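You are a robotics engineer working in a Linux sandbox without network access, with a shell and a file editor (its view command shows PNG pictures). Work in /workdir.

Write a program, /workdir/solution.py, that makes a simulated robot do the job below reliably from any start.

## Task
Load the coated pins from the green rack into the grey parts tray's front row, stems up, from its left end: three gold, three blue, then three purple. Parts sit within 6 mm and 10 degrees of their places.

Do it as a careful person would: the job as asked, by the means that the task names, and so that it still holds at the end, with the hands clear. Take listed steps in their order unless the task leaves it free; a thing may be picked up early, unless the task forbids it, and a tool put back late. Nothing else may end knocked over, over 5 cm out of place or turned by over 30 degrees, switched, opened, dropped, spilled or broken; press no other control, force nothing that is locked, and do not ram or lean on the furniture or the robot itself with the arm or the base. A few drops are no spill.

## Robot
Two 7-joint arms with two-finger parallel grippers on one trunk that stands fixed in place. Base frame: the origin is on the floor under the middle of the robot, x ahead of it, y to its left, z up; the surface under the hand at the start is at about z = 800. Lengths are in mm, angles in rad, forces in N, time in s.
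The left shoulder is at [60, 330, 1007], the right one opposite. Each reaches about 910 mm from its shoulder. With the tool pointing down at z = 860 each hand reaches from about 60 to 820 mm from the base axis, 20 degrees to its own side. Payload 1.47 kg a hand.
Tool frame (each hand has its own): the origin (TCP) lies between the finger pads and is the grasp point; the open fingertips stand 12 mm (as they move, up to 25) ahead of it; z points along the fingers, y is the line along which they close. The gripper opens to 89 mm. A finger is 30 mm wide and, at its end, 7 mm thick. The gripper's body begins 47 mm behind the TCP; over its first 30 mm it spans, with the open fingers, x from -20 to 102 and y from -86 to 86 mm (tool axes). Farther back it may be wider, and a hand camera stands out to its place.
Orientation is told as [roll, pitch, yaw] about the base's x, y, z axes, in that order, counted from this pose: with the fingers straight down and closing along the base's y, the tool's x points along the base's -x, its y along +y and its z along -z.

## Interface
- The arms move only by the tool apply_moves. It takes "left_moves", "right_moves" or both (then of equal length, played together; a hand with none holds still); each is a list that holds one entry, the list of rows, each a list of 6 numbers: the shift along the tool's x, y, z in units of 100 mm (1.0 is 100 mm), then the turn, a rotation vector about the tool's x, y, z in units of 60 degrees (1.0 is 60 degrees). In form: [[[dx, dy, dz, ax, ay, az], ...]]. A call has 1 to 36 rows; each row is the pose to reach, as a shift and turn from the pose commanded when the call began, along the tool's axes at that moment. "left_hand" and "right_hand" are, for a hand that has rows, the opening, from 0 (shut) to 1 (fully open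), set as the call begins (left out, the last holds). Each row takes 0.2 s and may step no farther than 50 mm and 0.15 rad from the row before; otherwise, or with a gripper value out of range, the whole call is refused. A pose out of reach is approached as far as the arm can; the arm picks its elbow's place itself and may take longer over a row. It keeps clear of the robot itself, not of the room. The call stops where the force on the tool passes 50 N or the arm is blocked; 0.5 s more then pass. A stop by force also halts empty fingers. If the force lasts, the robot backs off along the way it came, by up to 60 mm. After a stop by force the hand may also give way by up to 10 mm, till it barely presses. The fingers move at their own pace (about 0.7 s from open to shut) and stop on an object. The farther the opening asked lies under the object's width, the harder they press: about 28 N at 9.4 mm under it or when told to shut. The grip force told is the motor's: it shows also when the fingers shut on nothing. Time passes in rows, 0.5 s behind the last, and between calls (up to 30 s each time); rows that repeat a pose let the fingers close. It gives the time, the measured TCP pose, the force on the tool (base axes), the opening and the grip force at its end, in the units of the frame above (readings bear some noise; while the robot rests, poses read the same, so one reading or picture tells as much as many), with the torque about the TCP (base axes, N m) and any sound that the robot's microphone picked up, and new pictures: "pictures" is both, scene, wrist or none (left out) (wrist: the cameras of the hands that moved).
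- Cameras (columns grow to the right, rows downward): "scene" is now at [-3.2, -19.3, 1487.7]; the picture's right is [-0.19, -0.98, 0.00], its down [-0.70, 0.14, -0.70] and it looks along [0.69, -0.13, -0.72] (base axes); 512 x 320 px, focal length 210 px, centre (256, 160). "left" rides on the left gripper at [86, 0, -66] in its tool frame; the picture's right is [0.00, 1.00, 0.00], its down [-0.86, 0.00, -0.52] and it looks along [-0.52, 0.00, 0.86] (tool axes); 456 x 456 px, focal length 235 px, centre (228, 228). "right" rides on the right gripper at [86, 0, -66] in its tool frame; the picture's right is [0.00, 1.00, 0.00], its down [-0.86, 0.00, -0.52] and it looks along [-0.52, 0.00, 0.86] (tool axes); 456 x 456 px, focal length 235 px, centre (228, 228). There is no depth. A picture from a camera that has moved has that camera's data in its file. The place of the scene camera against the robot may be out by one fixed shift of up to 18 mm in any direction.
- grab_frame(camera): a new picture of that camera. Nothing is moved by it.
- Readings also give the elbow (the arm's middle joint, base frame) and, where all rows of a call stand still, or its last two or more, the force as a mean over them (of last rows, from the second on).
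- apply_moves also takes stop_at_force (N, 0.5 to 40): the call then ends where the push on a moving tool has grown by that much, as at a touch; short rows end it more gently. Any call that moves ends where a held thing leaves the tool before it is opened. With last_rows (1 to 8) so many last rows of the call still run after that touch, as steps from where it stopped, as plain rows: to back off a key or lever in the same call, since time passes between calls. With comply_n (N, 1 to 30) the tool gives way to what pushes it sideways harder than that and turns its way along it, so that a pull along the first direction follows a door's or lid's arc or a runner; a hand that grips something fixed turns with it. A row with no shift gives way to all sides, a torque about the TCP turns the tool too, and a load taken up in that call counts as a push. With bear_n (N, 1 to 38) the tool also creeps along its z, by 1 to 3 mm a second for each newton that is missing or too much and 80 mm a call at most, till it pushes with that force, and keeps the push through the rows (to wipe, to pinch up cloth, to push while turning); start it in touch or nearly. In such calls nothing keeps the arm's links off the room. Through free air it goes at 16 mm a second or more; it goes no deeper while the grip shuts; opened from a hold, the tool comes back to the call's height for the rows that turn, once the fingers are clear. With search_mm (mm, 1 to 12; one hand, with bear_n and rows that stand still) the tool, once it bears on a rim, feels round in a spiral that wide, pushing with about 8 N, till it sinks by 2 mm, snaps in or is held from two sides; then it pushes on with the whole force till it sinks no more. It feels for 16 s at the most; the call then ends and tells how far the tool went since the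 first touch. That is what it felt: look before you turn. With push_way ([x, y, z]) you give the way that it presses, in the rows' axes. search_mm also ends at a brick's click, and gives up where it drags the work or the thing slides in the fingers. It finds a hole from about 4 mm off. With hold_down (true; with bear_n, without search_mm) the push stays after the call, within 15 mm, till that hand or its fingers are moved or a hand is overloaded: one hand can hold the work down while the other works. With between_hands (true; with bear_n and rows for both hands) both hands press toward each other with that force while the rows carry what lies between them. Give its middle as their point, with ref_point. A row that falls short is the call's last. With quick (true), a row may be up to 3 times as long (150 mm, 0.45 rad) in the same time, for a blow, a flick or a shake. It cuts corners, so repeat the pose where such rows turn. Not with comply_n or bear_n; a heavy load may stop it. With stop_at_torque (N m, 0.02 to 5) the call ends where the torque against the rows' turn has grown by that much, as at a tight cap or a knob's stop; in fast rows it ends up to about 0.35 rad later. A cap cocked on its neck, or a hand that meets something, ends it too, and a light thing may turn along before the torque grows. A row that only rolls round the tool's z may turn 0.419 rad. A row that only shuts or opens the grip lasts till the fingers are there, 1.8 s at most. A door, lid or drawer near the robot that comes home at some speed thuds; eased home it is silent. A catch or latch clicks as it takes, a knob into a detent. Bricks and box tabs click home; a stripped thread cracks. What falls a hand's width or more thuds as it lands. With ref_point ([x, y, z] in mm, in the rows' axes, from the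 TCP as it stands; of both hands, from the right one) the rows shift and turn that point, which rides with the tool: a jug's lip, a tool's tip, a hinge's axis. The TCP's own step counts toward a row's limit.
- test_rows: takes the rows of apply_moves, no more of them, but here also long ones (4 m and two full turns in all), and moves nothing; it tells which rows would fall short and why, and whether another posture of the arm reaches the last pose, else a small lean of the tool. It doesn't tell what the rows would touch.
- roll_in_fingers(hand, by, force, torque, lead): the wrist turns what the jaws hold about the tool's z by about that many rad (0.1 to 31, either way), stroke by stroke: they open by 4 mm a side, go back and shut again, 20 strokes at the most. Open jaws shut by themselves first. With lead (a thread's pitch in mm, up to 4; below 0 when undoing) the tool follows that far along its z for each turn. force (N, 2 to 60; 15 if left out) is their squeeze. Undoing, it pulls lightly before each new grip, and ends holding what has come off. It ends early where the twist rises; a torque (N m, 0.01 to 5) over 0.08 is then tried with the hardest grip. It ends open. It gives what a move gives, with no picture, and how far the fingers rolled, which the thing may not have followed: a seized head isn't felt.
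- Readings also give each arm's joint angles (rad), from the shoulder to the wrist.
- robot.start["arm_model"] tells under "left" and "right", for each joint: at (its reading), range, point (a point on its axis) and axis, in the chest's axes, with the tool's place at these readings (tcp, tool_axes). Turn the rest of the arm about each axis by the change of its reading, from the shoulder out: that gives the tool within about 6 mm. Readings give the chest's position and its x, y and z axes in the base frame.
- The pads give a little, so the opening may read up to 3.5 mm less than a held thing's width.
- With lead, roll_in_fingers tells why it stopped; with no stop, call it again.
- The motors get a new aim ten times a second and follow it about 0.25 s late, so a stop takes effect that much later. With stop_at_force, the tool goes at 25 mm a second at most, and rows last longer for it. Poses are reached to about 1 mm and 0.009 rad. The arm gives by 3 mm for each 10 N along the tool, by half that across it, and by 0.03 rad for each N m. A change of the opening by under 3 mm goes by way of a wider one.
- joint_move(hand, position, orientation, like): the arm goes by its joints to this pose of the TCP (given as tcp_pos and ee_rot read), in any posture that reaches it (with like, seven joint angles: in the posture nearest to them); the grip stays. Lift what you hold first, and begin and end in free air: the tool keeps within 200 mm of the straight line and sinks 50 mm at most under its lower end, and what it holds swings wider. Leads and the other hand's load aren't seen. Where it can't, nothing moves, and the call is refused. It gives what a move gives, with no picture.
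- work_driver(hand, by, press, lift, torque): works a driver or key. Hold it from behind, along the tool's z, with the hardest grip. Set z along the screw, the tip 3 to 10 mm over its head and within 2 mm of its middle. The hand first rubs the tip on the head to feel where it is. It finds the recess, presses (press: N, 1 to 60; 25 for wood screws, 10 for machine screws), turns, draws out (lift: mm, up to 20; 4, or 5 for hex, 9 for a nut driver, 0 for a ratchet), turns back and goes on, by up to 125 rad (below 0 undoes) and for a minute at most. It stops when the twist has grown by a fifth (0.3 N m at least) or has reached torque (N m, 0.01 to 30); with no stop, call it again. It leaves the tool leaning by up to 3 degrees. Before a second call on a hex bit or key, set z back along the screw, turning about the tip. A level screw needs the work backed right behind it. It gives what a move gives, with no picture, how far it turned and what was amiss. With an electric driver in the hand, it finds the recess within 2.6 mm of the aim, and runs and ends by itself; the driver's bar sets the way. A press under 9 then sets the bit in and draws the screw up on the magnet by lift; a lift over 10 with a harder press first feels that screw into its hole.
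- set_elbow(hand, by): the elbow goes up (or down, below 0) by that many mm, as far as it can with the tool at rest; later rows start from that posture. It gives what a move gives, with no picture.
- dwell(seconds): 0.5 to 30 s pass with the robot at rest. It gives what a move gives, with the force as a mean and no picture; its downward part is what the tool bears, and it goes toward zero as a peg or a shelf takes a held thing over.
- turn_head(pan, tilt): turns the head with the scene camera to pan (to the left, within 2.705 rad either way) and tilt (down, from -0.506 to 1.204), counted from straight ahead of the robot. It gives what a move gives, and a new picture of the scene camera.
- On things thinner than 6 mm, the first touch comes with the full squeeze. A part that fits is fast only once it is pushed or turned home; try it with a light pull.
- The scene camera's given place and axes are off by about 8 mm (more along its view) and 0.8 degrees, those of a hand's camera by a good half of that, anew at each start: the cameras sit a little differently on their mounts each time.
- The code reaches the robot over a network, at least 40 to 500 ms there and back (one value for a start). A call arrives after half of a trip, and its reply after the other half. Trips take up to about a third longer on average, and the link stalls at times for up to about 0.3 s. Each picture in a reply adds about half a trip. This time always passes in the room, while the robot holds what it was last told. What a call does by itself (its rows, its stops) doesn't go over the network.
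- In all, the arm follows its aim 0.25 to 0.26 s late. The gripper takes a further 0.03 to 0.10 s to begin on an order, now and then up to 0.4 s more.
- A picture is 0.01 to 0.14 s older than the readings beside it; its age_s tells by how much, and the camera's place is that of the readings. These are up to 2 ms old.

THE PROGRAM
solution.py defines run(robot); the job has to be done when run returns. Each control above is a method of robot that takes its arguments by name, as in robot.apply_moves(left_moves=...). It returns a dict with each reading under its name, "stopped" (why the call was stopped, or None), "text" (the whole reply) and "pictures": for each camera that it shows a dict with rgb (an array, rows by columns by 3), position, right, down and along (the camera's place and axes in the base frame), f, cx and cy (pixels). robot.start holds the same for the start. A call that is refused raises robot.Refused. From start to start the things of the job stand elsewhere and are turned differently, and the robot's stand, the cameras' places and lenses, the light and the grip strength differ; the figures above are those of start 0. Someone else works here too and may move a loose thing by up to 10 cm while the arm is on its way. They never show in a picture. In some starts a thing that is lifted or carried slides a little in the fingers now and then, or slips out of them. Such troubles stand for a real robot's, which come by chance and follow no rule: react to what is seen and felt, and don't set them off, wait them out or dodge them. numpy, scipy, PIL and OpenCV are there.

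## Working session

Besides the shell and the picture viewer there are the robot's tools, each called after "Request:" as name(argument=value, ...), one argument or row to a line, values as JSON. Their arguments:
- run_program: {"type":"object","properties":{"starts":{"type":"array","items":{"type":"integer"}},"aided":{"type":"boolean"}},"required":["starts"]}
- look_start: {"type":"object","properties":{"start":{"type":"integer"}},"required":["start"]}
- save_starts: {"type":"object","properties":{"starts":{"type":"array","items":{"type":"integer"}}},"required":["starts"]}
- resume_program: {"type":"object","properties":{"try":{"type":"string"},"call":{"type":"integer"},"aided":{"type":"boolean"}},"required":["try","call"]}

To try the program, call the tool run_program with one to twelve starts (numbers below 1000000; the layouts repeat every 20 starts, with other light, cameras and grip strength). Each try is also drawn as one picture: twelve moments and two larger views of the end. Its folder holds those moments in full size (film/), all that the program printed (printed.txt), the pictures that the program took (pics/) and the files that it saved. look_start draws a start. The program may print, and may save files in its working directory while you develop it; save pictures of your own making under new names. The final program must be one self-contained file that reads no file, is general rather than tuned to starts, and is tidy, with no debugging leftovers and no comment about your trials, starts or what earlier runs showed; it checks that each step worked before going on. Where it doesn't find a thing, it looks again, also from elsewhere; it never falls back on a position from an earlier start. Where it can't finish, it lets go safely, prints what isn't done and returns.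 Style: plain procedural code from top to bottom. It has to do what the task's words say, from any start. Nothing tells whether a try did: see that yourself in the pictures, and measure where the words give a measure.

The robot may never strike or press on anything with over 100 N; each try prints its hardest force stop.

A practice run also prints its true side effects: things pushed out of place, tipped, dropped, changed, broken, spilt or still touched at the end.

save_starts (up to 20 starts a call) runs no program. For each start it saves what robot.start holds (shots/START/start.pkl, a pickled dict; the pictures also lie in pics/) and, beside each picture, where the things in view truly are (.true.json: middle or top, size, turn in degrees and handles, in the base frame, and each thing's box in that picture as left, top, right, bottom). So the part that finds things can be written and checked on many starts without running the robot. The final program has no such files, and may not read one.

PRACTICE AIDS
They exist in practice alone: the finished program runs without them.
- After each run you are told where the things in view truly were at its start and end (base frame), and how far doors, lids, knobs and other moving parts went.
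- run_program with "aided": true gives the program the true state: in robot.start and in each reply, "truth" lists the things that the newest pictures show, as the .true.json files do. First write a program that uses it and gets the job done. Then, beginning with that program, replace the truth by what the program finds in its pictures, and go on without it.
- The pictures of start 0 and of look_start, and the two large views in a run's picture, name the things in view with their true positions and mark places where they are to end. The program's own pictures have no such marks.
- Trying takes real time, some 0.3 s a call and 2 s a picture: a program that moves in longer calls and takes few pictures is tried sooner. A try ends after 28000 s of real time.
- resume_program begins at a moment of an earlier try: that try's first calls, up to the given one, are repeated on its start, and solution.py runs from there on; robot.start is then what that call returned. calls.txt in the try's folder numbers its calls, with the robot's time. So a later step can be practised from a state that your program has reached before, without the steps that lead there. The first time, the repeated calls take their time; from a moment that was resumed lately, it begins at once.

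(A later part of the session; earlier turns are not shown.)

```bash
cd /workdir && cat p3.py
```

```text
# ---------------------------------------------------------------- handling a pin

def set_fingers(job, hand, opening):
    rows = {hand + "_moves": [[[0.0] * 6] * 2], hand + "_hand": opening / FULL_OPENING}
    job["reply"] = job["robot"].apply_moves(**rows)
    return job["reply"][hand + "_opening"]


def still_held(job, hand):
    if job["reply"][hand + "_opening"] < 2:
        job["held"] = None
    return job["held"] is not None


def held_pin(job, hand):
    tcp, tool = tool_pose(job["reply"], hand)
    held = job["held"]
    return dict(held, foot=tcp + tool @ held["foot"], axis=tool @ held["axis"])


def hold_as(job, hand, pin, width):
    tcp, tool = tool_pose(job["reply"], hand)
    job["held"] = dict(colour=pin["colour"], width=width, foot=tool.T @ (pin["foot"] - tcp) * [1, 0, 1],
                       axis=unit(tool.T @ pin["axis"] * [1, 0, 1]))


def pose_for(job, hand, foot, turn):
    """The pose that stands the held pin upright with its foot here."""
    attitude = (turn, upright_lean(job["held"]["axis"]))
    return foot - tool_axes(hand, attitude) @ job["held"]["foot"], attitude


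def let_go(job, hand):
    set_fingers(job, hand, OPENING)
    job["held"] = None
    shift(job, hand, 25 * UP, step=12)
    shift(job, hand, 50 * UP, look=True)


def take(job, plan):
    """Checks from close by that the pin is where it was seen, grips it and draws it up."""
    hand, pin, attitude = plan["hand"], plan["pin"], plan["attitude"]
    if not travel(job, hand, plan["tcp"] + 55 * UP, attitude, opening=OPENING, look=True):
        return False
    view = current_view(job, hand)
    tool = tool_axes(hand, attitude)
    standing = abs(pin["axis"][2]) > 0.99
    seen = fit_pin(pin["views"] + [view], pin, [3, 3, 0.3, 0.02, 0.02] if standing else [3, 3, 3, 0.1, 3], tool[:, 1])
    cover = coverage(view, seen)
    if cover is not None and cover < 0.5:
        return False
    tcp = seen["foot"] - tool @ plan["foot"]
    settle(job, hand, tcp + 55 * UP, attitude)
    if not move(job, hand, [(tcp - (0 if standing else 1) * UP, attitude)], step=5, touch=5):
        shift(job, hand, 0.5 * UP)
    if pose_now(job, hand)[0][2] < tcp[2] + 3.5:
        hold_as(job, hand, seen, 2 * RADIUS)
        if abs(set_fingers(job, hand, 0) - 2 * RADIUS) < 2.5 and shift(job, hand, 22 * UP, step=5, touch=15):
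            job["pins"] = [other for other in job["pins"] if other is not pin]
            return True
    let_go(job, hand)
    return False


def measure_slide(job, hand):
    """Looks at a pin that has slid down to its stem, against the empty part of the tray."""
    tcp, attitude = pose_now(job, hand)
    beside = (tcp - job["tray"][:3]) @ tray_axes(job["tray"])[1]
    travel(job, hand, on_tray(job["tray"], (50, beside)) + 125 * UP, attitude, look=True)
    if not still_held(job, hand):
        return
    view = current_view(job, hand)
    view = dict(view, free=np.ones_like(view["free"]), block=np.zeros_like(view["block"]))
    across = tool_pose(job["reply"], hand)[1][:, 1]
    fits = [fit_pin([view], held_pin(job, hand), [0.1, 0.5, 12, 6, 0.1], across, slide) for slide in (0, -12, -20, -28)]
    hold_as(job, hand, max(fits, key=lambda fit: fit["match"]), job["reply"][hand + "_opening"])


def walled_in(job, hand):
    """Feels whether the held pin's foot is in a hole: lifted a little, it then can't move sideways."""
    shift(job, hand, 3 * UP)
    tcp, attitude = pose_now(job, hand)
    walls = []
    for side in (3.5, -3.5):
        if move(job, hand, [(tcp + side * tool_axes(hand, attitude)[:, 1], attitude)], step=0.7, touch=3):
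            return False
        walls.append(pose_now(job, hand)[0])
    move(job, hand, [(np.mean(walls, 0), attitude)])
    return still_held(job, hand)


def carry_over(job, hand, hole, turn):
    """Carries the held pin over the tray's empty rows to above this hole. Gives the hole's middle as
    seen from there, or None if the pin is gone or the tray can't be found."""
    for _ in range(3):
        goal = pose_for(job, hand, hole_at(job["tray"], hole) + 45 * UP, turn)
        stops = route(job, pose_now(job, hand), goal)
        behind = stops[1][0] + 35 * tray_axes(job["tray"])[0]
        if np.linalg.norm((stops[0][0] - stops[1][0])[:2]) > 70 and reach(hand, behind, goal[1]) > 10:
            stops.insert(1, (behind, goal[1]))
        arrived = move(job, hand, stops, look=True)
        if not still_held(job, hand):
            return None
        if not arrived:
            continue
        index, centres, share = sight_holes(current_view(job, hand), job["tray"])
        if share is None:
            return hole_at(job["tray"], hole)
        off = np.median(centres - hole_at(job["tray"], index), axis=0) if share > 0.5 else None
        if off is not None and np.linalg.norm(off) < 1.5:
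            return hole_at(job["tray"], hole) + off
        if not follow_tray(job):
            return None
    return None


def seat(job, hand, hole, turn):
    """Lowers the held pin into this hole. True once its foot is felt to be in."""
    middle, nudge = None, np.zeros(3)
    for aside in (0, 0, 0, 2.5, -2.5, 5, -5):
        if not still_held(job, hand):
            return False
        if middle is None:
            middle = carry_over(job, hand, hole, turn)
            if middle is None:
                return False
        if job["reply"][hand + "_opening"] < job["held"]["width"] - 1.5:
            measure_slide(job, hand)
            middle, nudge = None, np.zeros(3)
            continue
        target = middle + nudge + aside * unit(tool_axes(hand, (turn, 0))[:, 0])
        firm = job["held"]["width"] > 2 * RADIUS - 1.5
        tcp, attitude = pose_for(job, hand, target + (7 if firm else 14) * UP, turn)
        settle(job, hand, np.r_[tcp[:2], pose_now(job, hand)[0][2]], attitude)
        if move(job, hand, [(tcp, attitude)], step=5, touch=4):
            settle(job, hand, tcp, attitude)
            depth = min(DEPTH + 2, lowest_finger(job["held"]["foot"], job["held"]["axis"]) - 1)
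            move(job, hand, [pose_for(job, hand, target - depth * UP, turn)], step=3, touch=5 if firm else 3)
        if not still_held(job, hand):
            return False
        push = np.array(job["reply"][hand + "_wrist_force"]) * [1, 1, 0]
        sunk = middle[2] - held_pin(job, hand)["foot"][2]
        if sunk > 8 and job["reply"][hand + "_opening"] > 2 * RADIUS - 1.5:
            return True
        if walled_in(job, hand):
            shift(job, hand, -4 * UP, step=2, touch=3)
            return still_held(job, hand)
        if job["held"] is not None and sunk < 0:
            job["held"]["foot"] = job["held"]["foot"] + sunk * job["held"]["axis"]
        if np.linalg.norm(push) > 2:
            nudge = nudge + 1.2 * unit(push)
        shift(job, hand, 8 * UP)
    return False


def lay_down(job, hand):
    """Lays the held pin flat on the bench in front of the tray. Gives the spot."""
    held = job["held"]
    goal = best_destination(job, hand, 0, held["foot"], held["axis"], obstacles(job, None), only_bench=True)
    if goal is None:
        goal = dict(tcp=on_tray(job["tray"], (-170, 0)) - (TRAY_HEIGHT - FINGERTIP) * UP, attitude=(180, 0))
    travel(job, hand, goal["tcp"] + 50 * UP, goal["attitude"])
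    if still_held(job, hand):
        move(job, hand, [(goal["tcp"], goal["attitude"])], step=4, touch=3)
    spot = pose_now(job, hand)[0]
    let_go(job, hand)
    return spot


def put(job, plan):
    """Brings the held pin where the plan says. True if it is then seen in its place."""
    hand, hole, colour = plan["hand"], plan["goal"]["hole"], plan["pin"]["colour"]
    if hole is None or not seat(job, hand, hole, plan["goal"]["attitude"][0]):
        job["spot"] = pose_now(job, hand)[0] if job["held"] is None else lay_down(job, hand)
        return False
    let_go(job, hand)
    job["spot"] = seat_of(job, hole)
    if hole != (0, plan["place"]):
        return False
    pin = dict(colour=colour, foot=job["spot"], axis=UP, range=0.0)
    if fit_pin([current_view(job, hand)], pin, [0.1, 0.1, 0.1, 0.02, 0.02])["match"] < 0.55:
        return False
    job["pins"].append(pin)
    return True


# ---------------------------------------------------------------- the job

def follow_tray(job):
    """Finds the tray anew; the pins in their places go along with it."""
    placed = [(pin, place_of(job, pin)) for pin in job["pins"]]
    found = locate_tray(job, job["hand"])
    for pin, place in placed:
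        if place is not None:
            pin["foot"] = seat_of(job, (0, place))
    return found


def look_again(job):
    """Takes stock after something unforeseen: the tray, the rack, and any pin that is unaccounted for."""
    follow_tray(job)
    job["pins"] = [pin for pin in job["pins"] if place_of(job, pin) is not None]
    survey_rack(job)
    search(job, job["spot"])


def set_up(job):
    """Finds the tray, picks the hand that reaches the work best, calibrates it and finds the pins."""
    for hand in SIDE:
        park(job, hand)
    for hand in SIDE:
        if hand != job["hand"]:
            park(job, job["hand"])
            job["hand"] = hand
        if locate_tray(job, hand):
            break
    else:
        return "the tray was not found"
    work = [on_tray(job["tray"], offset) + 30 * UP for offset in ((0, 170), (150, -160))]
    hands = sorted(SIDE, key=lambda hand: -min(reach(hand, point, (180, 15)) for point in work))
    if not any(use_hand(job, hand) for hand in hands):
        return "no hand camera could be calibrated on the tray"
    if not survey_rack(job):
        return "the green rack was not found"
    job["spot"] = np.r_[job["racks"][0][:2], floor_level(job)]
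    if lacking(job):
        search(job, job["spot"])
    return None


def load_tray(job):
    """Fills the places from the left. Gives what went wrong, or None once the row is seen to be complete."""
    fruitless = 0
    for _ in range(36):
        if not open_places(job):
            follow_tray(job)
            job["spot"] = hole_at(job["tray"], (0, len(ORDER) // 2))
            survey(job, job["spot"])
            if not open_places(job):
                return None
            search(job, job["spot"])
            continue
        plan = next_plan(job)
        if plan is None:
            fruitless += 1
            if fruitless > 2:
                return "no further pin could be found and gripped"
            look_again(job)
        elif plan["hand"] != job["hand"]:
            job["spot"] = waist(plan["pin"])
            if not use_hand(job, plan["hand"]):
                return "the other hand's camera could not be calibrated"
            look_again(job)
        elif not take(job, plan):
            job["spot"] = waist(plan["pin"])
            job["failed"].append((plan["hand"], plan["attitude"], job["spot"]))
            look_again(job)
        elif not put(job, plan):
            look_again(job)
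    return "the attempts were used up"


def run(robot):
    job = dict(robot=robot, reply=robot.start, hand="left", turn=dict(left=0.0, right=0.0), error={},
               tray=np.array([0, 0, BENCH_LEVEL + TRAY_HEIGHT, 0]), tray_seen=False,
               racks=[], pins=[], held=None, spot=None, failed=[])
    try:
        trouble = set_up(job) or load_tray(job)
    except robot.Refused as refusal:
        trouble = f"a call was refused ({refusal})"
    if job["held"] is not None:
        lay_down(job, job["hand"])
    park(job, job["hand"])
    if trouble is None:
        print("All nine pins are seen in their places.")
    else:
        print(f"Not done, as {trouble}. Still open, counted from the left:",
              ", ".join(f"place {k + 1} ({ORDER[k]})" for k in open_places(job)) or "the last check")
```

Request:
run_program(
  starts=[0,1,2,3],
)

```text
start 0: the program ran to its end; ended at 587 s after 196 calls; force stops 0; side effects: none; picture: runs/009_start0/film.png
truly, at the start (base frame, mm): coated pin middle [612.0, 21.0, 840.0], turned -90.0 degrees; coated pin middle [544.0, 21.0, 840.0], turned -90.0 degrees; coated pin middle [680.0, 21.0, 840.0], turned -90.0 degrees; coated pin middle [578.0, 21.0, 840.0], turned -90.0 degrees; coated pin middle [646.0, 21.0, 840.0], turned -90.0 degrees; coated pin middle [544.0, -13.0, 840.0], turned -90.0 degrees; coated pin middle [578.0, -13.0, 840.0], turned -90.0 degrees; coated pin middle [646.0, -13.0, 840.0], turned -90.0 degrees; coated pin middle [612.0, -13.0, 840.0], turned -90.0 degrees; parts tray middle [660.0, -256.0, 820.0], turned -89.0 degrees; pin rack middle [615.0, 120.0, 812.0], turned -90.0 degrees; steel pin middle [724.0, -260.0, 855.0], turned -171.0 degrees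; steel pin middle [724.0, -281.0, 855.0], turned -134.0 degrees; steel pin middle [723.0, -240.0, 855.0], turned 152.0 degrees; steel pin middle [723.0, -220.0, 855.0], turned 115.0 degrees; steel pin middle [723.0, -199.0, 855.0], turned 78.0 degrees
truly, at the end (base frame, mm): coated pin middle [531.0, -161.0, 855.0], turned 0.0 degrees; coated pin middle [530.0, -142.0, 855.0], turned 59.0 degrees; coated pin middle [531.0, -182.0, 855.0], turned 0.0 degrees; coated pin middle [531.0, -202.0, 855.0], turned 0.0 degrees; coated pin middle [531.0, -223.0, 855.0], turned 0.0 degrees; coated pin middle [532.0, -243.0, 855.0], turned 0.0 degrees; coated pin middle [532.0, -263.0, 855.0], turned -2.0 degrees; coated pin middle [533.0, -303.0, 855.0], turned 0.0 degrees; coated pin middle [533.0, -284.0, 855.0], turned 0.0 degrees
All nine pins are seen in their places.

start 1: the program ran to its end; ended at 647 s after 225 calls; force stops 0; side effects: none; picture: runs/009_start1/film.png
truly, at the start (base frame, mm): coated pin middle [612.0, 171.0, 840.0], turned -90.0 degrees; coated pin middle [544.0, 171.0, 840.0], turned -90.0 degrees; coated pin middle [680.0, 171.0, 840.0], turned -90.0 degrees; coated pin middle [578.0, 171.0, 840.0], turned -90.0 degrees; coated pin middle [646.0, 171.0, 840.0], turned -90.0 degrees; coated pin middle [544.0, 137.0, 840.0], turned -90.0 degrees; coated pin middle [578.0, 137.0, 840.0], turned -90.0 degrees; coated pin middle [646.0, 137.0, 840.0], turned -90.0 degrees; coated pin middle [612.0, 137.0, 840.0], turned -90.0 degrees; parts tray middle [660.0, -106.0, 820.0], turned -89.0 degrees; pin rack middle [615.0, 270.0, 812.0], turned -90.0 degrees; steel pin middle [724.0, -110.0, 855.0], turned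 -171.0 degrees; steel pin middle [723.0, -90.0, 855.0], turned 152.0 degrees; steel pin middle [724.0, -131.0, 855.0], turned -134.0 degrees; steel pin middle [723.0, -70.0, 855.0], turned 115.0 degrees; steel pin middle [723.0, -49.0, 855.0], turned 78.0 degrees
truly, at the end (base frame, mm): coated pin middle [532.0, -12.0, 855.0], turned -180.0 degrees; coated pin middle [531.0, 8.0, 855.0], turned 180.0 degrees; coated pin middle [531.0, -33.0, 855.0], turned -180.0 degrees; coated pin middle [533.0, -73.0, 855.0], turned -180.0 degrees; coated pin middle [533.0, -93.0, 855.0], turned -180.0 degrees; coated pin middle [532.0, -53.0, 855.0], turned 180.0 degrees; coated pin middle [532.0, -114.0, 855.0], turned -180.0 degrees; coated pin middle [534.0, -153.0, 855.0], turned -180.0 degrees; coated pin middle [534.0, -134.0, 855.0], turned 180.0 degrees; pin rack middle [615.0, 270.0, 812.0], turned -90.0 degrees
All nine pins are seen in their places.

start 2: the program ran to its end; ended at 398 s after 188 calls; force stops 0; side effects: none; picture: runs/009_start2/film.png
truly, at the start (base frame, mm): coated pin middle [662.0, 71.0, 840.0], turned -90.0 degrees; coated pin middle [594.0, 71.0, 840.0], turned -90.0 degrees; coated pin middle [730.0, 71.0, 840.0], turned -90.0 degrees; coated pin middle [628.0, 71.0, 840.0], turned -90.0 degrees; coated pin middle [696.0, 71.0, 840.0], turned -90.0 degrees; coated pin middle [594.0, 37.0, 840.0], turned -90.0 degrees; coated pin middle [628.0, 37.0, 840.0], turned -90.0 degrees; coated pin middle [696.0, 37.0, 840.0], turned -90.0 degrees; coated pin middle [662.0, 37.0, 840.0], turned -90.0 degrees; parts tray middle [710.0, -206.0, 820.0], turned -89.0 degrees; steel pin middle [773.0, -170.0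, 855.0], turned 115.0 degrees; steel pin middle [773.0, -149.0, 855.0], turned 78.0 degrees; steel pin middle [773.0, -190.0, 855.0], turned 152.0 degrees; steel pin middle [772.0, -129.0, 855.0], turned 41.0 degrees; steel pin middle [774.0, -210.0, 855.0], turned -171.0 degrees; pin rack middle [665.0, 170.0, 812.0], turned -90.0 degrees
truly, at the end (base frame, mm): coated pin middle [580.0, -111.0, 855.0], turned 8.0 degrees; coated pin middle [580.0, -91.0, 855.0], turned 0.0 degrees; coated pin middle [581.0, -132.0, 855.0], turned 14.0 degrees; coated pin middle [582.0, -172.0, 855.0], turned 0.0 degrees; coated pin middle [582.0, -193.0, 855.0], turned 0.0 degrees; coated pin middle [581.0, -152.0, 855.0], turned 0.0 degrees; coated pin middle [583.0, -213.0, 855.0], turned 13.0 degrees; coated pin middle [583.0, -253.0, 855.0], turned 0.0 degrees; coated pin middle [583.0, -233.0, 855.0], turned 0.0 degrees
All nine pins are seen in their places.

start 3: the program ran to its end; ended at 452 s after 184 calls; force stops 0; side effects: none; picture: runs/009_start3/film.png
truly, at the start (base frame, mm): coated pin middle [662.0, 171.0, 840.0], turned -90.0 degrees; coated pin middle [594.0, 171.0, 840.0], turned -90.0 degrees; coated pin middle [730.0, 171.0, 840.0], turned -90.0 degrees; coated pin middle [628.0, 171.0, 840.0], turned -90.0 degrees; coated pin middle [696.0, 171.0, 840.0], turned -90.0 degrees; coated pin middle [594.0, 137.0, 840.0], turned -90.0 degrees; coated pin middle [628.0, 137.0, 840.0], turned -90.0 degrees; coated pin middle [696.0, 137.0, 840.0], turned -90.0 degrees; coated pin middle [662.0, 137.0, 840.0], turned -90.0 degrees; parts tray middle [710.0, -106.0, 820.0], turned -89.0 degrees
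truly, at the end (base frame, mm): coated pin middle [581.0, -13.0, 855.0], turned -180.0 degrees; coated pin middle [580.0, 8.0, 855.0], turned 179.0 degrees; coated pin middle [582.0, -33.0, 855.0], turned 180.0 degrees; coated pin middle [582.0, -74.0, 855.0], turned -180.0 degrees; coated pin middle [582.0, -94.0, 855.0], turned 180.0 degrees; coated pin middle [581.0, -53.0, 855.0], turned 180.0 degrees; coated pin middle [582.0, -114.0, 855.0], turned -180.0 degrees; coated pin middle [583.0, -155.0, 855.0], turned 180.0 degrees; coated pin middle [584.0, -134.0, 855.0], turned 180.0 degrees
All nine pins are seen in their places.
```

View /workdir/runs/009_start0/film.png

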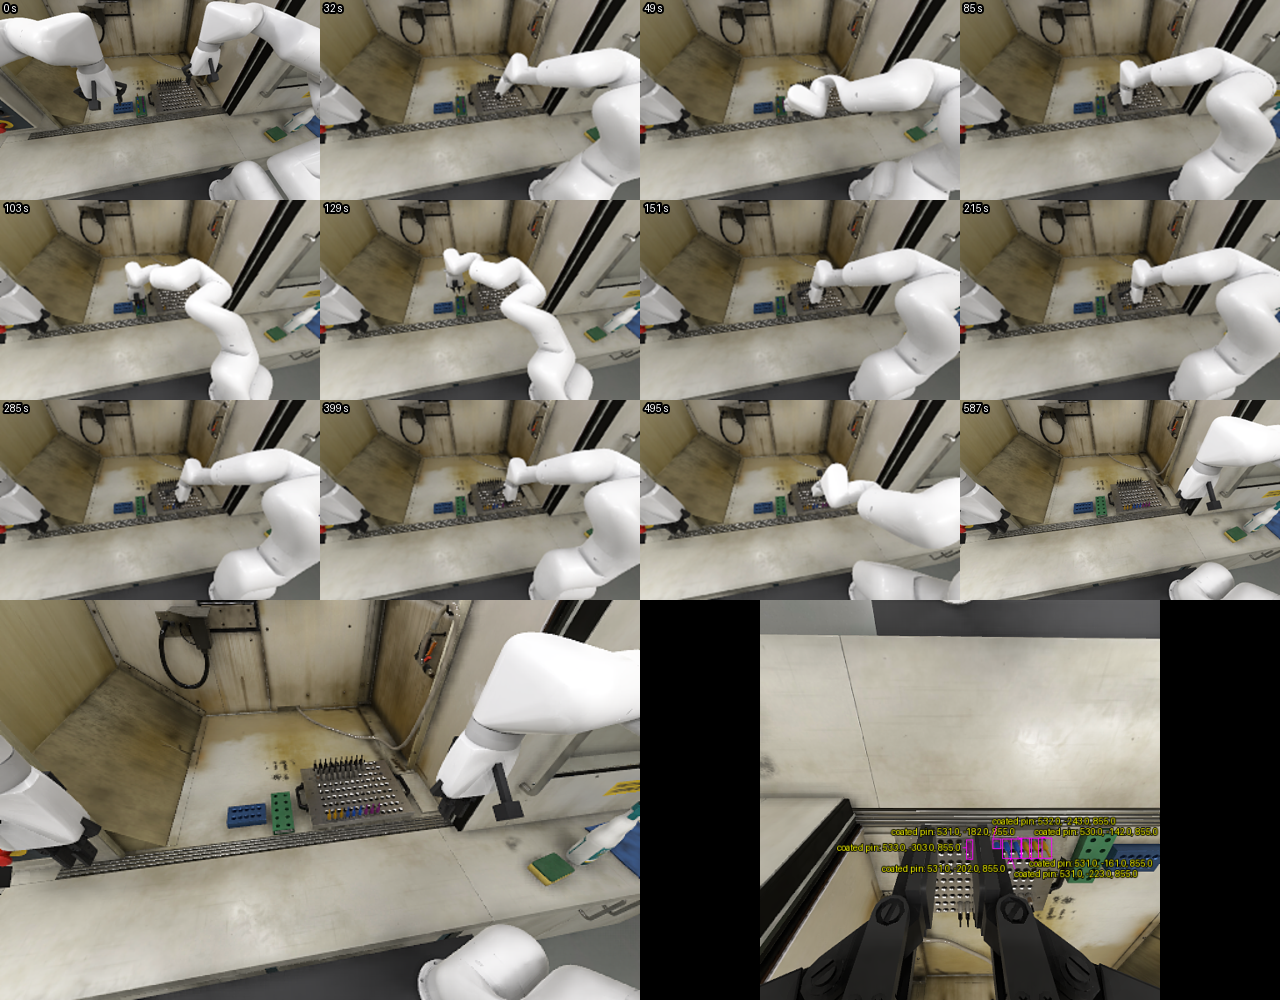

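```bash
cd /workdir; wc -l runs/009_start0/out.txt; head -c 9000 runs/009_start0/out.txt
```

```text
288 runs/009_start0/out.txt
1 park l t 2.6 [299.5, 329.3, 1119.9] F [-0.8, 0.1, 0.1] op 88.6 0.1  
  < park True cpu 0.0
2 park r t 4.8 [300.2, -330.3, 1119.9] F [-0.4, -0.7, -0.3] op 88.6 0.1  
  < park True cpu 0.0
3 locate_tray l t 11.9 [448.4, 20.9, 1029.8] F [0.0, -1.1, 0.5] op 19.4 0.1  
  < locate_tray (True [537.0, -140.2, 850.1] 1.12) cpu 0.7
4 park l t 19.2 [300.8, 329.3, 1122.8] F [-0.2, -0.2, -1.0] op 19.4 0.1  
  < park True cpu 0.0
5 calibrate r t 26.4 [547.0, -208.8, 989.5] F [1.1, 0.0, 0.8] op 20.6 0.1  
6 calibrate r t 28.8 [552.2, -207.8, 948.9] F [0.4, 0.1, -0.5] op 20.6 0.0  
7 calibrate r t 31.8 [555.7, -235.6, 933.3] F [-0.2, -0.9, 0.5] op 20.6 0.0  
8 calibrate r t 34.7 [581.2, -252.3, 929.1] F [-0.2, 0.7, 0.8] op 20.6 0.1  
9 calibrate r t 37.6 [600.0, -234.5, 941.8] F [-0.8, 0.1, 0.8] op 20.6 0.1  
  < calibrate (True [529.6, -142.5, 840.6] {right=[2.1, 2.6, 7.6, 2.8, 11.8, -0.7]}) cpu 1.9
10 survey_rack r t 43.2 [526.2, -51.0, 1010.6] F [0.2, 0.1, 0.6] op 20.6 0.1  
11 survey_rack/survey r t 45.1 [534.5, 2.3, 940.0] F [0.8, 0.2, 0.8] op 20.6 0.1  
12 survey_rack/survey r t 47.0 [473.6, 73.3, 936.2] F [-0.1, -0.2, -0.5] op 20.6 0.1  
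13 survey_rack/survey r t 49.3 [472.6, -68.0, 934.7] F [0.3, 0.2, 0.5] op 20.6 0.1  
  < survey g[678.9, 20.9, 842.0]0.90 g[610.7, 20.9, 841.7]0.89 g[542.6, 20.8, 840.9]0.89 b[644.8, 20.9, 841.5]0.93 b[576.6, 20.7, 841.7]0.93 b[543.0, -13.1, 844.4][0.0, -0.0, -100.0]0.85 p[644.8, -13.2, 841.3]0.78 p[610.9, -13.3, 841.4]0.77 p[576.9, -13.4, 841.2]0.73 cpu 11.6
  < survey_rack (True ((611.18 3.89 36.0 86.0 1.57) (613.18 118.89 63.0 38.0 1.57))) cpu 11.8
  < next_plan {cost=4.58 hand=right place=0 foot=[4.0, 0.0, 44.0] tcp=[540.6, 24.3, 852.4] attitude=(240 0) goal={cost=0.0 hole=(0 0) tcp=[529.6, -146.5, 867.6] attitude=(90 0.0)}} cpu 1.3
15 take r t 65.3 [541.2, 25.3, 906.8] F [-0.3, -0.1, 0.0] op 20.6 0.1  
16 take/settle r t 66.7 [540.4, 24.2, 907.4] F [0.0, 0.1, -0.2] op 20.6 0.1  
  < settle None cpu 0.0
17 take r t 69.9 [540.1, 24.6, 852.0] F [-0.2, -0.1, 0.4] op 20.6 0.0  
18 take r t 71.1 [540.4, 24.5, 852.0] F [0.0, -0.6, 0.5] op 12.1 27.3  
19 take r t 72.9 [540.6, 24.2, 874.3] F [0.4, -0.4, -1.3] op 12.1 28.0  
  < take (True {colour=gold width=12.0 foot=[4.5, -0.0, 43.7] axis=[0.0, -0.0, -1.0]}) cpu 0.4
20 seat/carry_over r t 79.4 [529.9, -147.8, 928.9] F [0.0, -0.7, -0.9] op 12.1 27.8  
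  < carry_over [529.8, -142.3, 840.6] cpu 0.1
21 seat/settle r t 80.5 [530.3, -146.5, 929.6] F [-0.3, -0.4, 0.3] op 12.1 27.7  
22 seat/settle r t 81.5 [529.2, -146.4, 928.4] F [0.0, 0.9, -1.5] op 12.1 27.9  
23 seat/settle r t 82.5 [530.3, -146.4, 929.4] F [0.1, -0.1, -1.0] op 12.1 27.9  
  < settle None cpu 0.0
24 put/seat r t 84.9 [529.2, -146.9, 890.6] F [-0.3, 0.2, 0.1] op 12.1 28.7  
25 seat/settle r t 85.8 [529.5, -146.9, 891.5] F [0.5, -0.5, -0.5] op 12.1 28.5  
  < settle None cpu 0.0
26 put/seat r t 88.4 [529.9, -147.5, 866.9] F [2.4, 0.0, 0.9] op 12.1 27.7  
  < seat True cpu 0.2
27 put/let_go r t 89.6 [529.2, -147.0, 866.4] F [0.3, -0.2, 0.2] op 19.5 0.0  
28 put/let_go r t 91.0 [530.0, -146.8, 891.2] F [0.2, -0.2, -0.1] op 19.5 0.0  
29 put/let_go r t 92.1 [529.3, -147.1, 940.5] F [-0.7, 0.8, 0.6] op 19.5 0.0  
  < let_go None cpu 0.0
  < put True cpu 0.4
  < next_plan {cost=1.4 hand=right place=1 foot=[4.0, 0.0, 44.0] tcp=[606.7, 20.9, 853.2] attitude=(180 0) goal={cost=0.0 hole=(0 1) tcp=[530.0, -166.8, 867.6] attitude=(90 -0.0)}} cpu 1.0
31 take r t 97.2 [606.1, 21.6, 908.4] F [-0.5, -0.7, 0.1] op 19.5 0.0  
32 take/settle r t 98.6 [606.7, 20.9, 908.7] F [0.9, 0.2, -0.1] op 19.5 0.1  
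  < settle None cpu 0.0
33 take r t 101.8 [607.4, 20.4, 852.4] F [-1.4, 0.1, -0.7] op 19.5 0.0  
34 take r t 103.0 [607.4, 20.5, 852.4] F [0.8, 0.1, -1.2] op 11.9 28.0  
35 take r t 104.8 [606.9, 20.9, 875.0] F [0.1, -0.2, -0.6] op 11.9 27.5  
  < take (True {colour=gold width=12.0 foot=[3.4, -0.0, 43.3] axis=[-0.0, 0.0, -1.0]}) cpu 0.5
36 seat/carry_over r t 109.5 [529.5, -167.1, 928.8] F [0.3, 1.2, 0.0] op 11.9 27.9  
  < carry_over [530.2, -162.5, 840.6] cpu 0.1
37 seat/settle r t 110.7 [529.8, -164.9, 928.6] F [0.4, 0.3, -0.5] op 11.9 27.5  
38 seat/settle r t 111.6 [530.8, -166.1, 928.5] F [0.5, -0.6, -0.6] op 11.9 27.6  
39 seat/settle r t 112.6 [529.4, -166.1, 929.1] F [0.0, -0.7, -0.3] op 11.9 27.7  
  < settle None cpu 0.0
40 put/seat r t 115.0 [530.8, -166.1, 890.8] F [0.4, 0.6, -0.2] op 11.9 28.3  
41 seat/settle r t 116.0 [530.0, -165.7, 890.7] F [0.1, 1.0, -0.6] op 11.9 28.3  
  < settle None cpu 0.0
42 put/seat r t 118.6 [530.5, -166.0, 867.6] F [0.1, -0.4, 0.4] op 11.9 27.7 stopped in row 10 (right hand): the force on the tool changed by as much as 
  < seat True cpu 0.2
43 put/let_go r t 119.8 [530.5, -166.0, 867.5] F [-0.1, 0.4, -0.6] op 19.4 0.0  
44 put/let_go r t 121.1 [530.8, -166.6, 892.5] F [0.3, -0.6, -0.1] op 19.4 0.1  
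45 put/let_go r t 122.3 [531.2, -166.2, 942.5] F [-0.5, 0.1, 0.4] op 19.4 0.1  
  < let_go None cpu 0.0
  < put True cpu 0.3
  < next_plan {cost=7.63 hand=right place=2 foot=[-0.5, 0.0, 46.2] tcp=[673.0, 20.9, 855.4] attitude=(180 8) goal={cost=0.55 hole=(0 2) tcp=[530.4, -189.0, 869.5] attitude=(90 8.0)}} cpu 1.1
47 take r t 127.4 [671.5, 21.5, 909.8] F [0.2, -0.9, -0.2] op 19.4 0.1  
48 take/settle r t 128.8 [673.8, 20.2, 910.7] F [0.1, -0.3, -0.1] op 19.4 0.2  
49 take/settle r t 129.8 [672.7, 20.4, 910.5] F [0.3, -0.7, -0.9] op 19.4 0.2  
  < settle None cpu 0.0
50 take r t 133.0 [673.1, 20.6, 855.4] F [0.0, 0.3, 0.1] op 19.4 0.0  
51 take r t 134.1 [673.1, 20.6, 855.5] F [0.4, 0.1, 0.2] op 12.2 28.0  
52 take r t 135.9 [673.4, 20.6, 876.5] F [-0.2, 0.3, -0.3] op 12.2 28.0  
  < take (True {colour=gold width=12.0 foot=[-0.5, 0.0, 46.3] axis=[0.1, -0.0, -1.0]}) cpu 0.5
53 seat/carry_over r t 140.5 [529.8, -188.7, 931.3] F [-0.2, -0.4, -0.3] op 12.2 27.9  
  < carry_over [530.6, -182.8, 840.6] cpu 0.1
54 seat/settle r t 141.6 [530.1, -188.7, 931.7] F [-0.1, 0.4, -0.7] op 12.2 27.8  
55 seat/settle r t 142.6 [531.3, -189.0, 930.3] F [-0.4, 0.5, -0.7] op 12.2 28.0  
56 seat/settle r t 143.6 [530.4, -187.8, 931.4] F [0.3, 0.1, -0.9] op 12.2 27.8  
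  < settle None cpu 0.0
57 put/seat r t 145.9 [530.1, -188.9, 893.6] F [0.3, 0.3, 0.0] op 12.2 27.7  
58 seat/settle r t 146.9 [530.9, -188.6, 893.7] F [0.5, 0.9, -0.8] op 12.2 28.1  
  < settle None cpu 0.0
59 put/seat r t 148.5 [531.1, -188.5, 884.3] F [-1.1, 0.2, -0.9] op 12.2 28.1 stopped in row 5 (right hand): the force on the tool changed by as much as  
60 seat/walled_in r t 149.5 [531.2, -188.6, 887.2] F [-0.5, 0.3, -0.4] op 12.2 27.9  
61 seat/walled_in r t 151.2 [534.4, -188.8, 887.3] F [0.6, 0.3, -0.4] op 12.2 28.3  
  < walled_in False cpu 0.0
62 put/seat r t 152.2 [534.2, -188.6, 896.0] F [-0.6, 0.4, -1.2] op 12.2 27.9  
63 seat/settle r t 153.2 [530.3, -188.3, 895.6] F [-0.2, 0.2, 0.4] op 12.2 27.7  
64 seat/settle r t 154.1 [531.0, -188.4, 896.5] F [0.1, -1.1, -0.2] op 12.2 27.6  
65 seat/settle r t 155.1 [530.9, -189.5, 895.1] F [0.1, 0.0, -0.7] op 12.2 27.9  
  < settle None cpu 0.0
66 put/seat r t 156.1 [530.1, -188.0, 894.0] F [0.8, -0.1, 0.1] op 12.2 27.8  
67 seat/settle r t 157.0 [531.0, -188.6, 893.9] F [0.2, 0.1, 0.1] op 12.2 27.9  
  < settle None cpu 0.0
68 put/seat r t 159.6 [531.3, -188.6, 870.3] F [-0.1, -0.5, 0.3] op 12.2 27.9 stopped in row 10 (right hand): the force on the tool changed by as much as 
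  < seat True cpu 0.2
69 put/let_go r t 160.8 [531.3, -188.5, 870.3] F [0.0, -0.7, -0.1] op 19.4 0.1  
70 put/let_go r t 162.2 [531.4, -188.5, 895.0] F [-0.2, 0.2, -0.1] op 19.4 0.0  
71 put/let_go r t 163.3 [531.6, -188.5, 944.9] F [-0.7, -0.5, -0.7] op 19.4 0.1  
  < let_go None cpu 0.0
  < put True cpu 0.4
  < next_plan {cost=1.4 hand=right place=3 foot=[4.0, 0.0, 44.0] tcp=[572.6, 20.7, 853.2] attitude=(180 0) goal={cost=0.0 hole=(0 3) tcp=[530.8, -207.4, 867.6] attitude=(90 0.0)}} cpu 29.0
73 take r t 196.3 [572.8, 20.8, 908.6] F [0.5, 0.2, 0.5] op 19.4 0.0  
74 take/settle r t 197.8 [572.8, 20.5, 908.6] F [0.9, 0.5, 0.9] op 19.4 0.1  
  < settle None cpu 0.0
75 take r t 200.9 [572.5, 20.2, 852.0] F [0.2, -0.3, 0.0] op 19.4 0.1  
76 take r t 202.1 [572.5, 20.4, 852.3] F [0.4, 0.3, 0.5] op 12.1 27.6  
77 take r t 203.9 [572.0, 19.5, 874.8] F [-0.6, -0.1, -0.5] op 12.1 27.6  
  < take (True {colour=blue width=12.0 foot=[4.1, -0.0, 43.0] axis=[0.0, 0.0, -1.0]}) cpu 0.5
78 seat/carry_over r t 208.8 [531.7, -207.7, 929.4] F [0.6, -0.7, 0.0] op 12.1 28.0  
  < carry_over [531.1, -203.4, 840.6] cpu 0.1
79 seat/settle r t 209.9 [531.8, -207.8, 929.5] F [-0.1, 0.7, 0.1] op 12.1 27.4  
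80 seat/settle r t 210.9 [530.7, -207.6, 929.4] F [0.5, -0.5, -0.1] op 12.1 27.8  
  < settle None cpu 0.0
81 put/seat r t 213.3 [531.7, -207.1, 890.6] F [0.6, -0.1, 0.6] op 12.1 28.0  
82 seat/settle r t 214.2 [530.5, -207.9, 890.7] F [-0.8, -0.1, -0.7] op 12.1 27.6  
83 seat/settle r t 215.2 [531.7, -208.0, 890.3] F [-0.7, -0.1, -1.0] op 12.1 27.9  
84 seat/settle r t 216.2 [530.6, -206.8, 891.5] F [-0.9, -1.0, 0.0] op 12.1 
```

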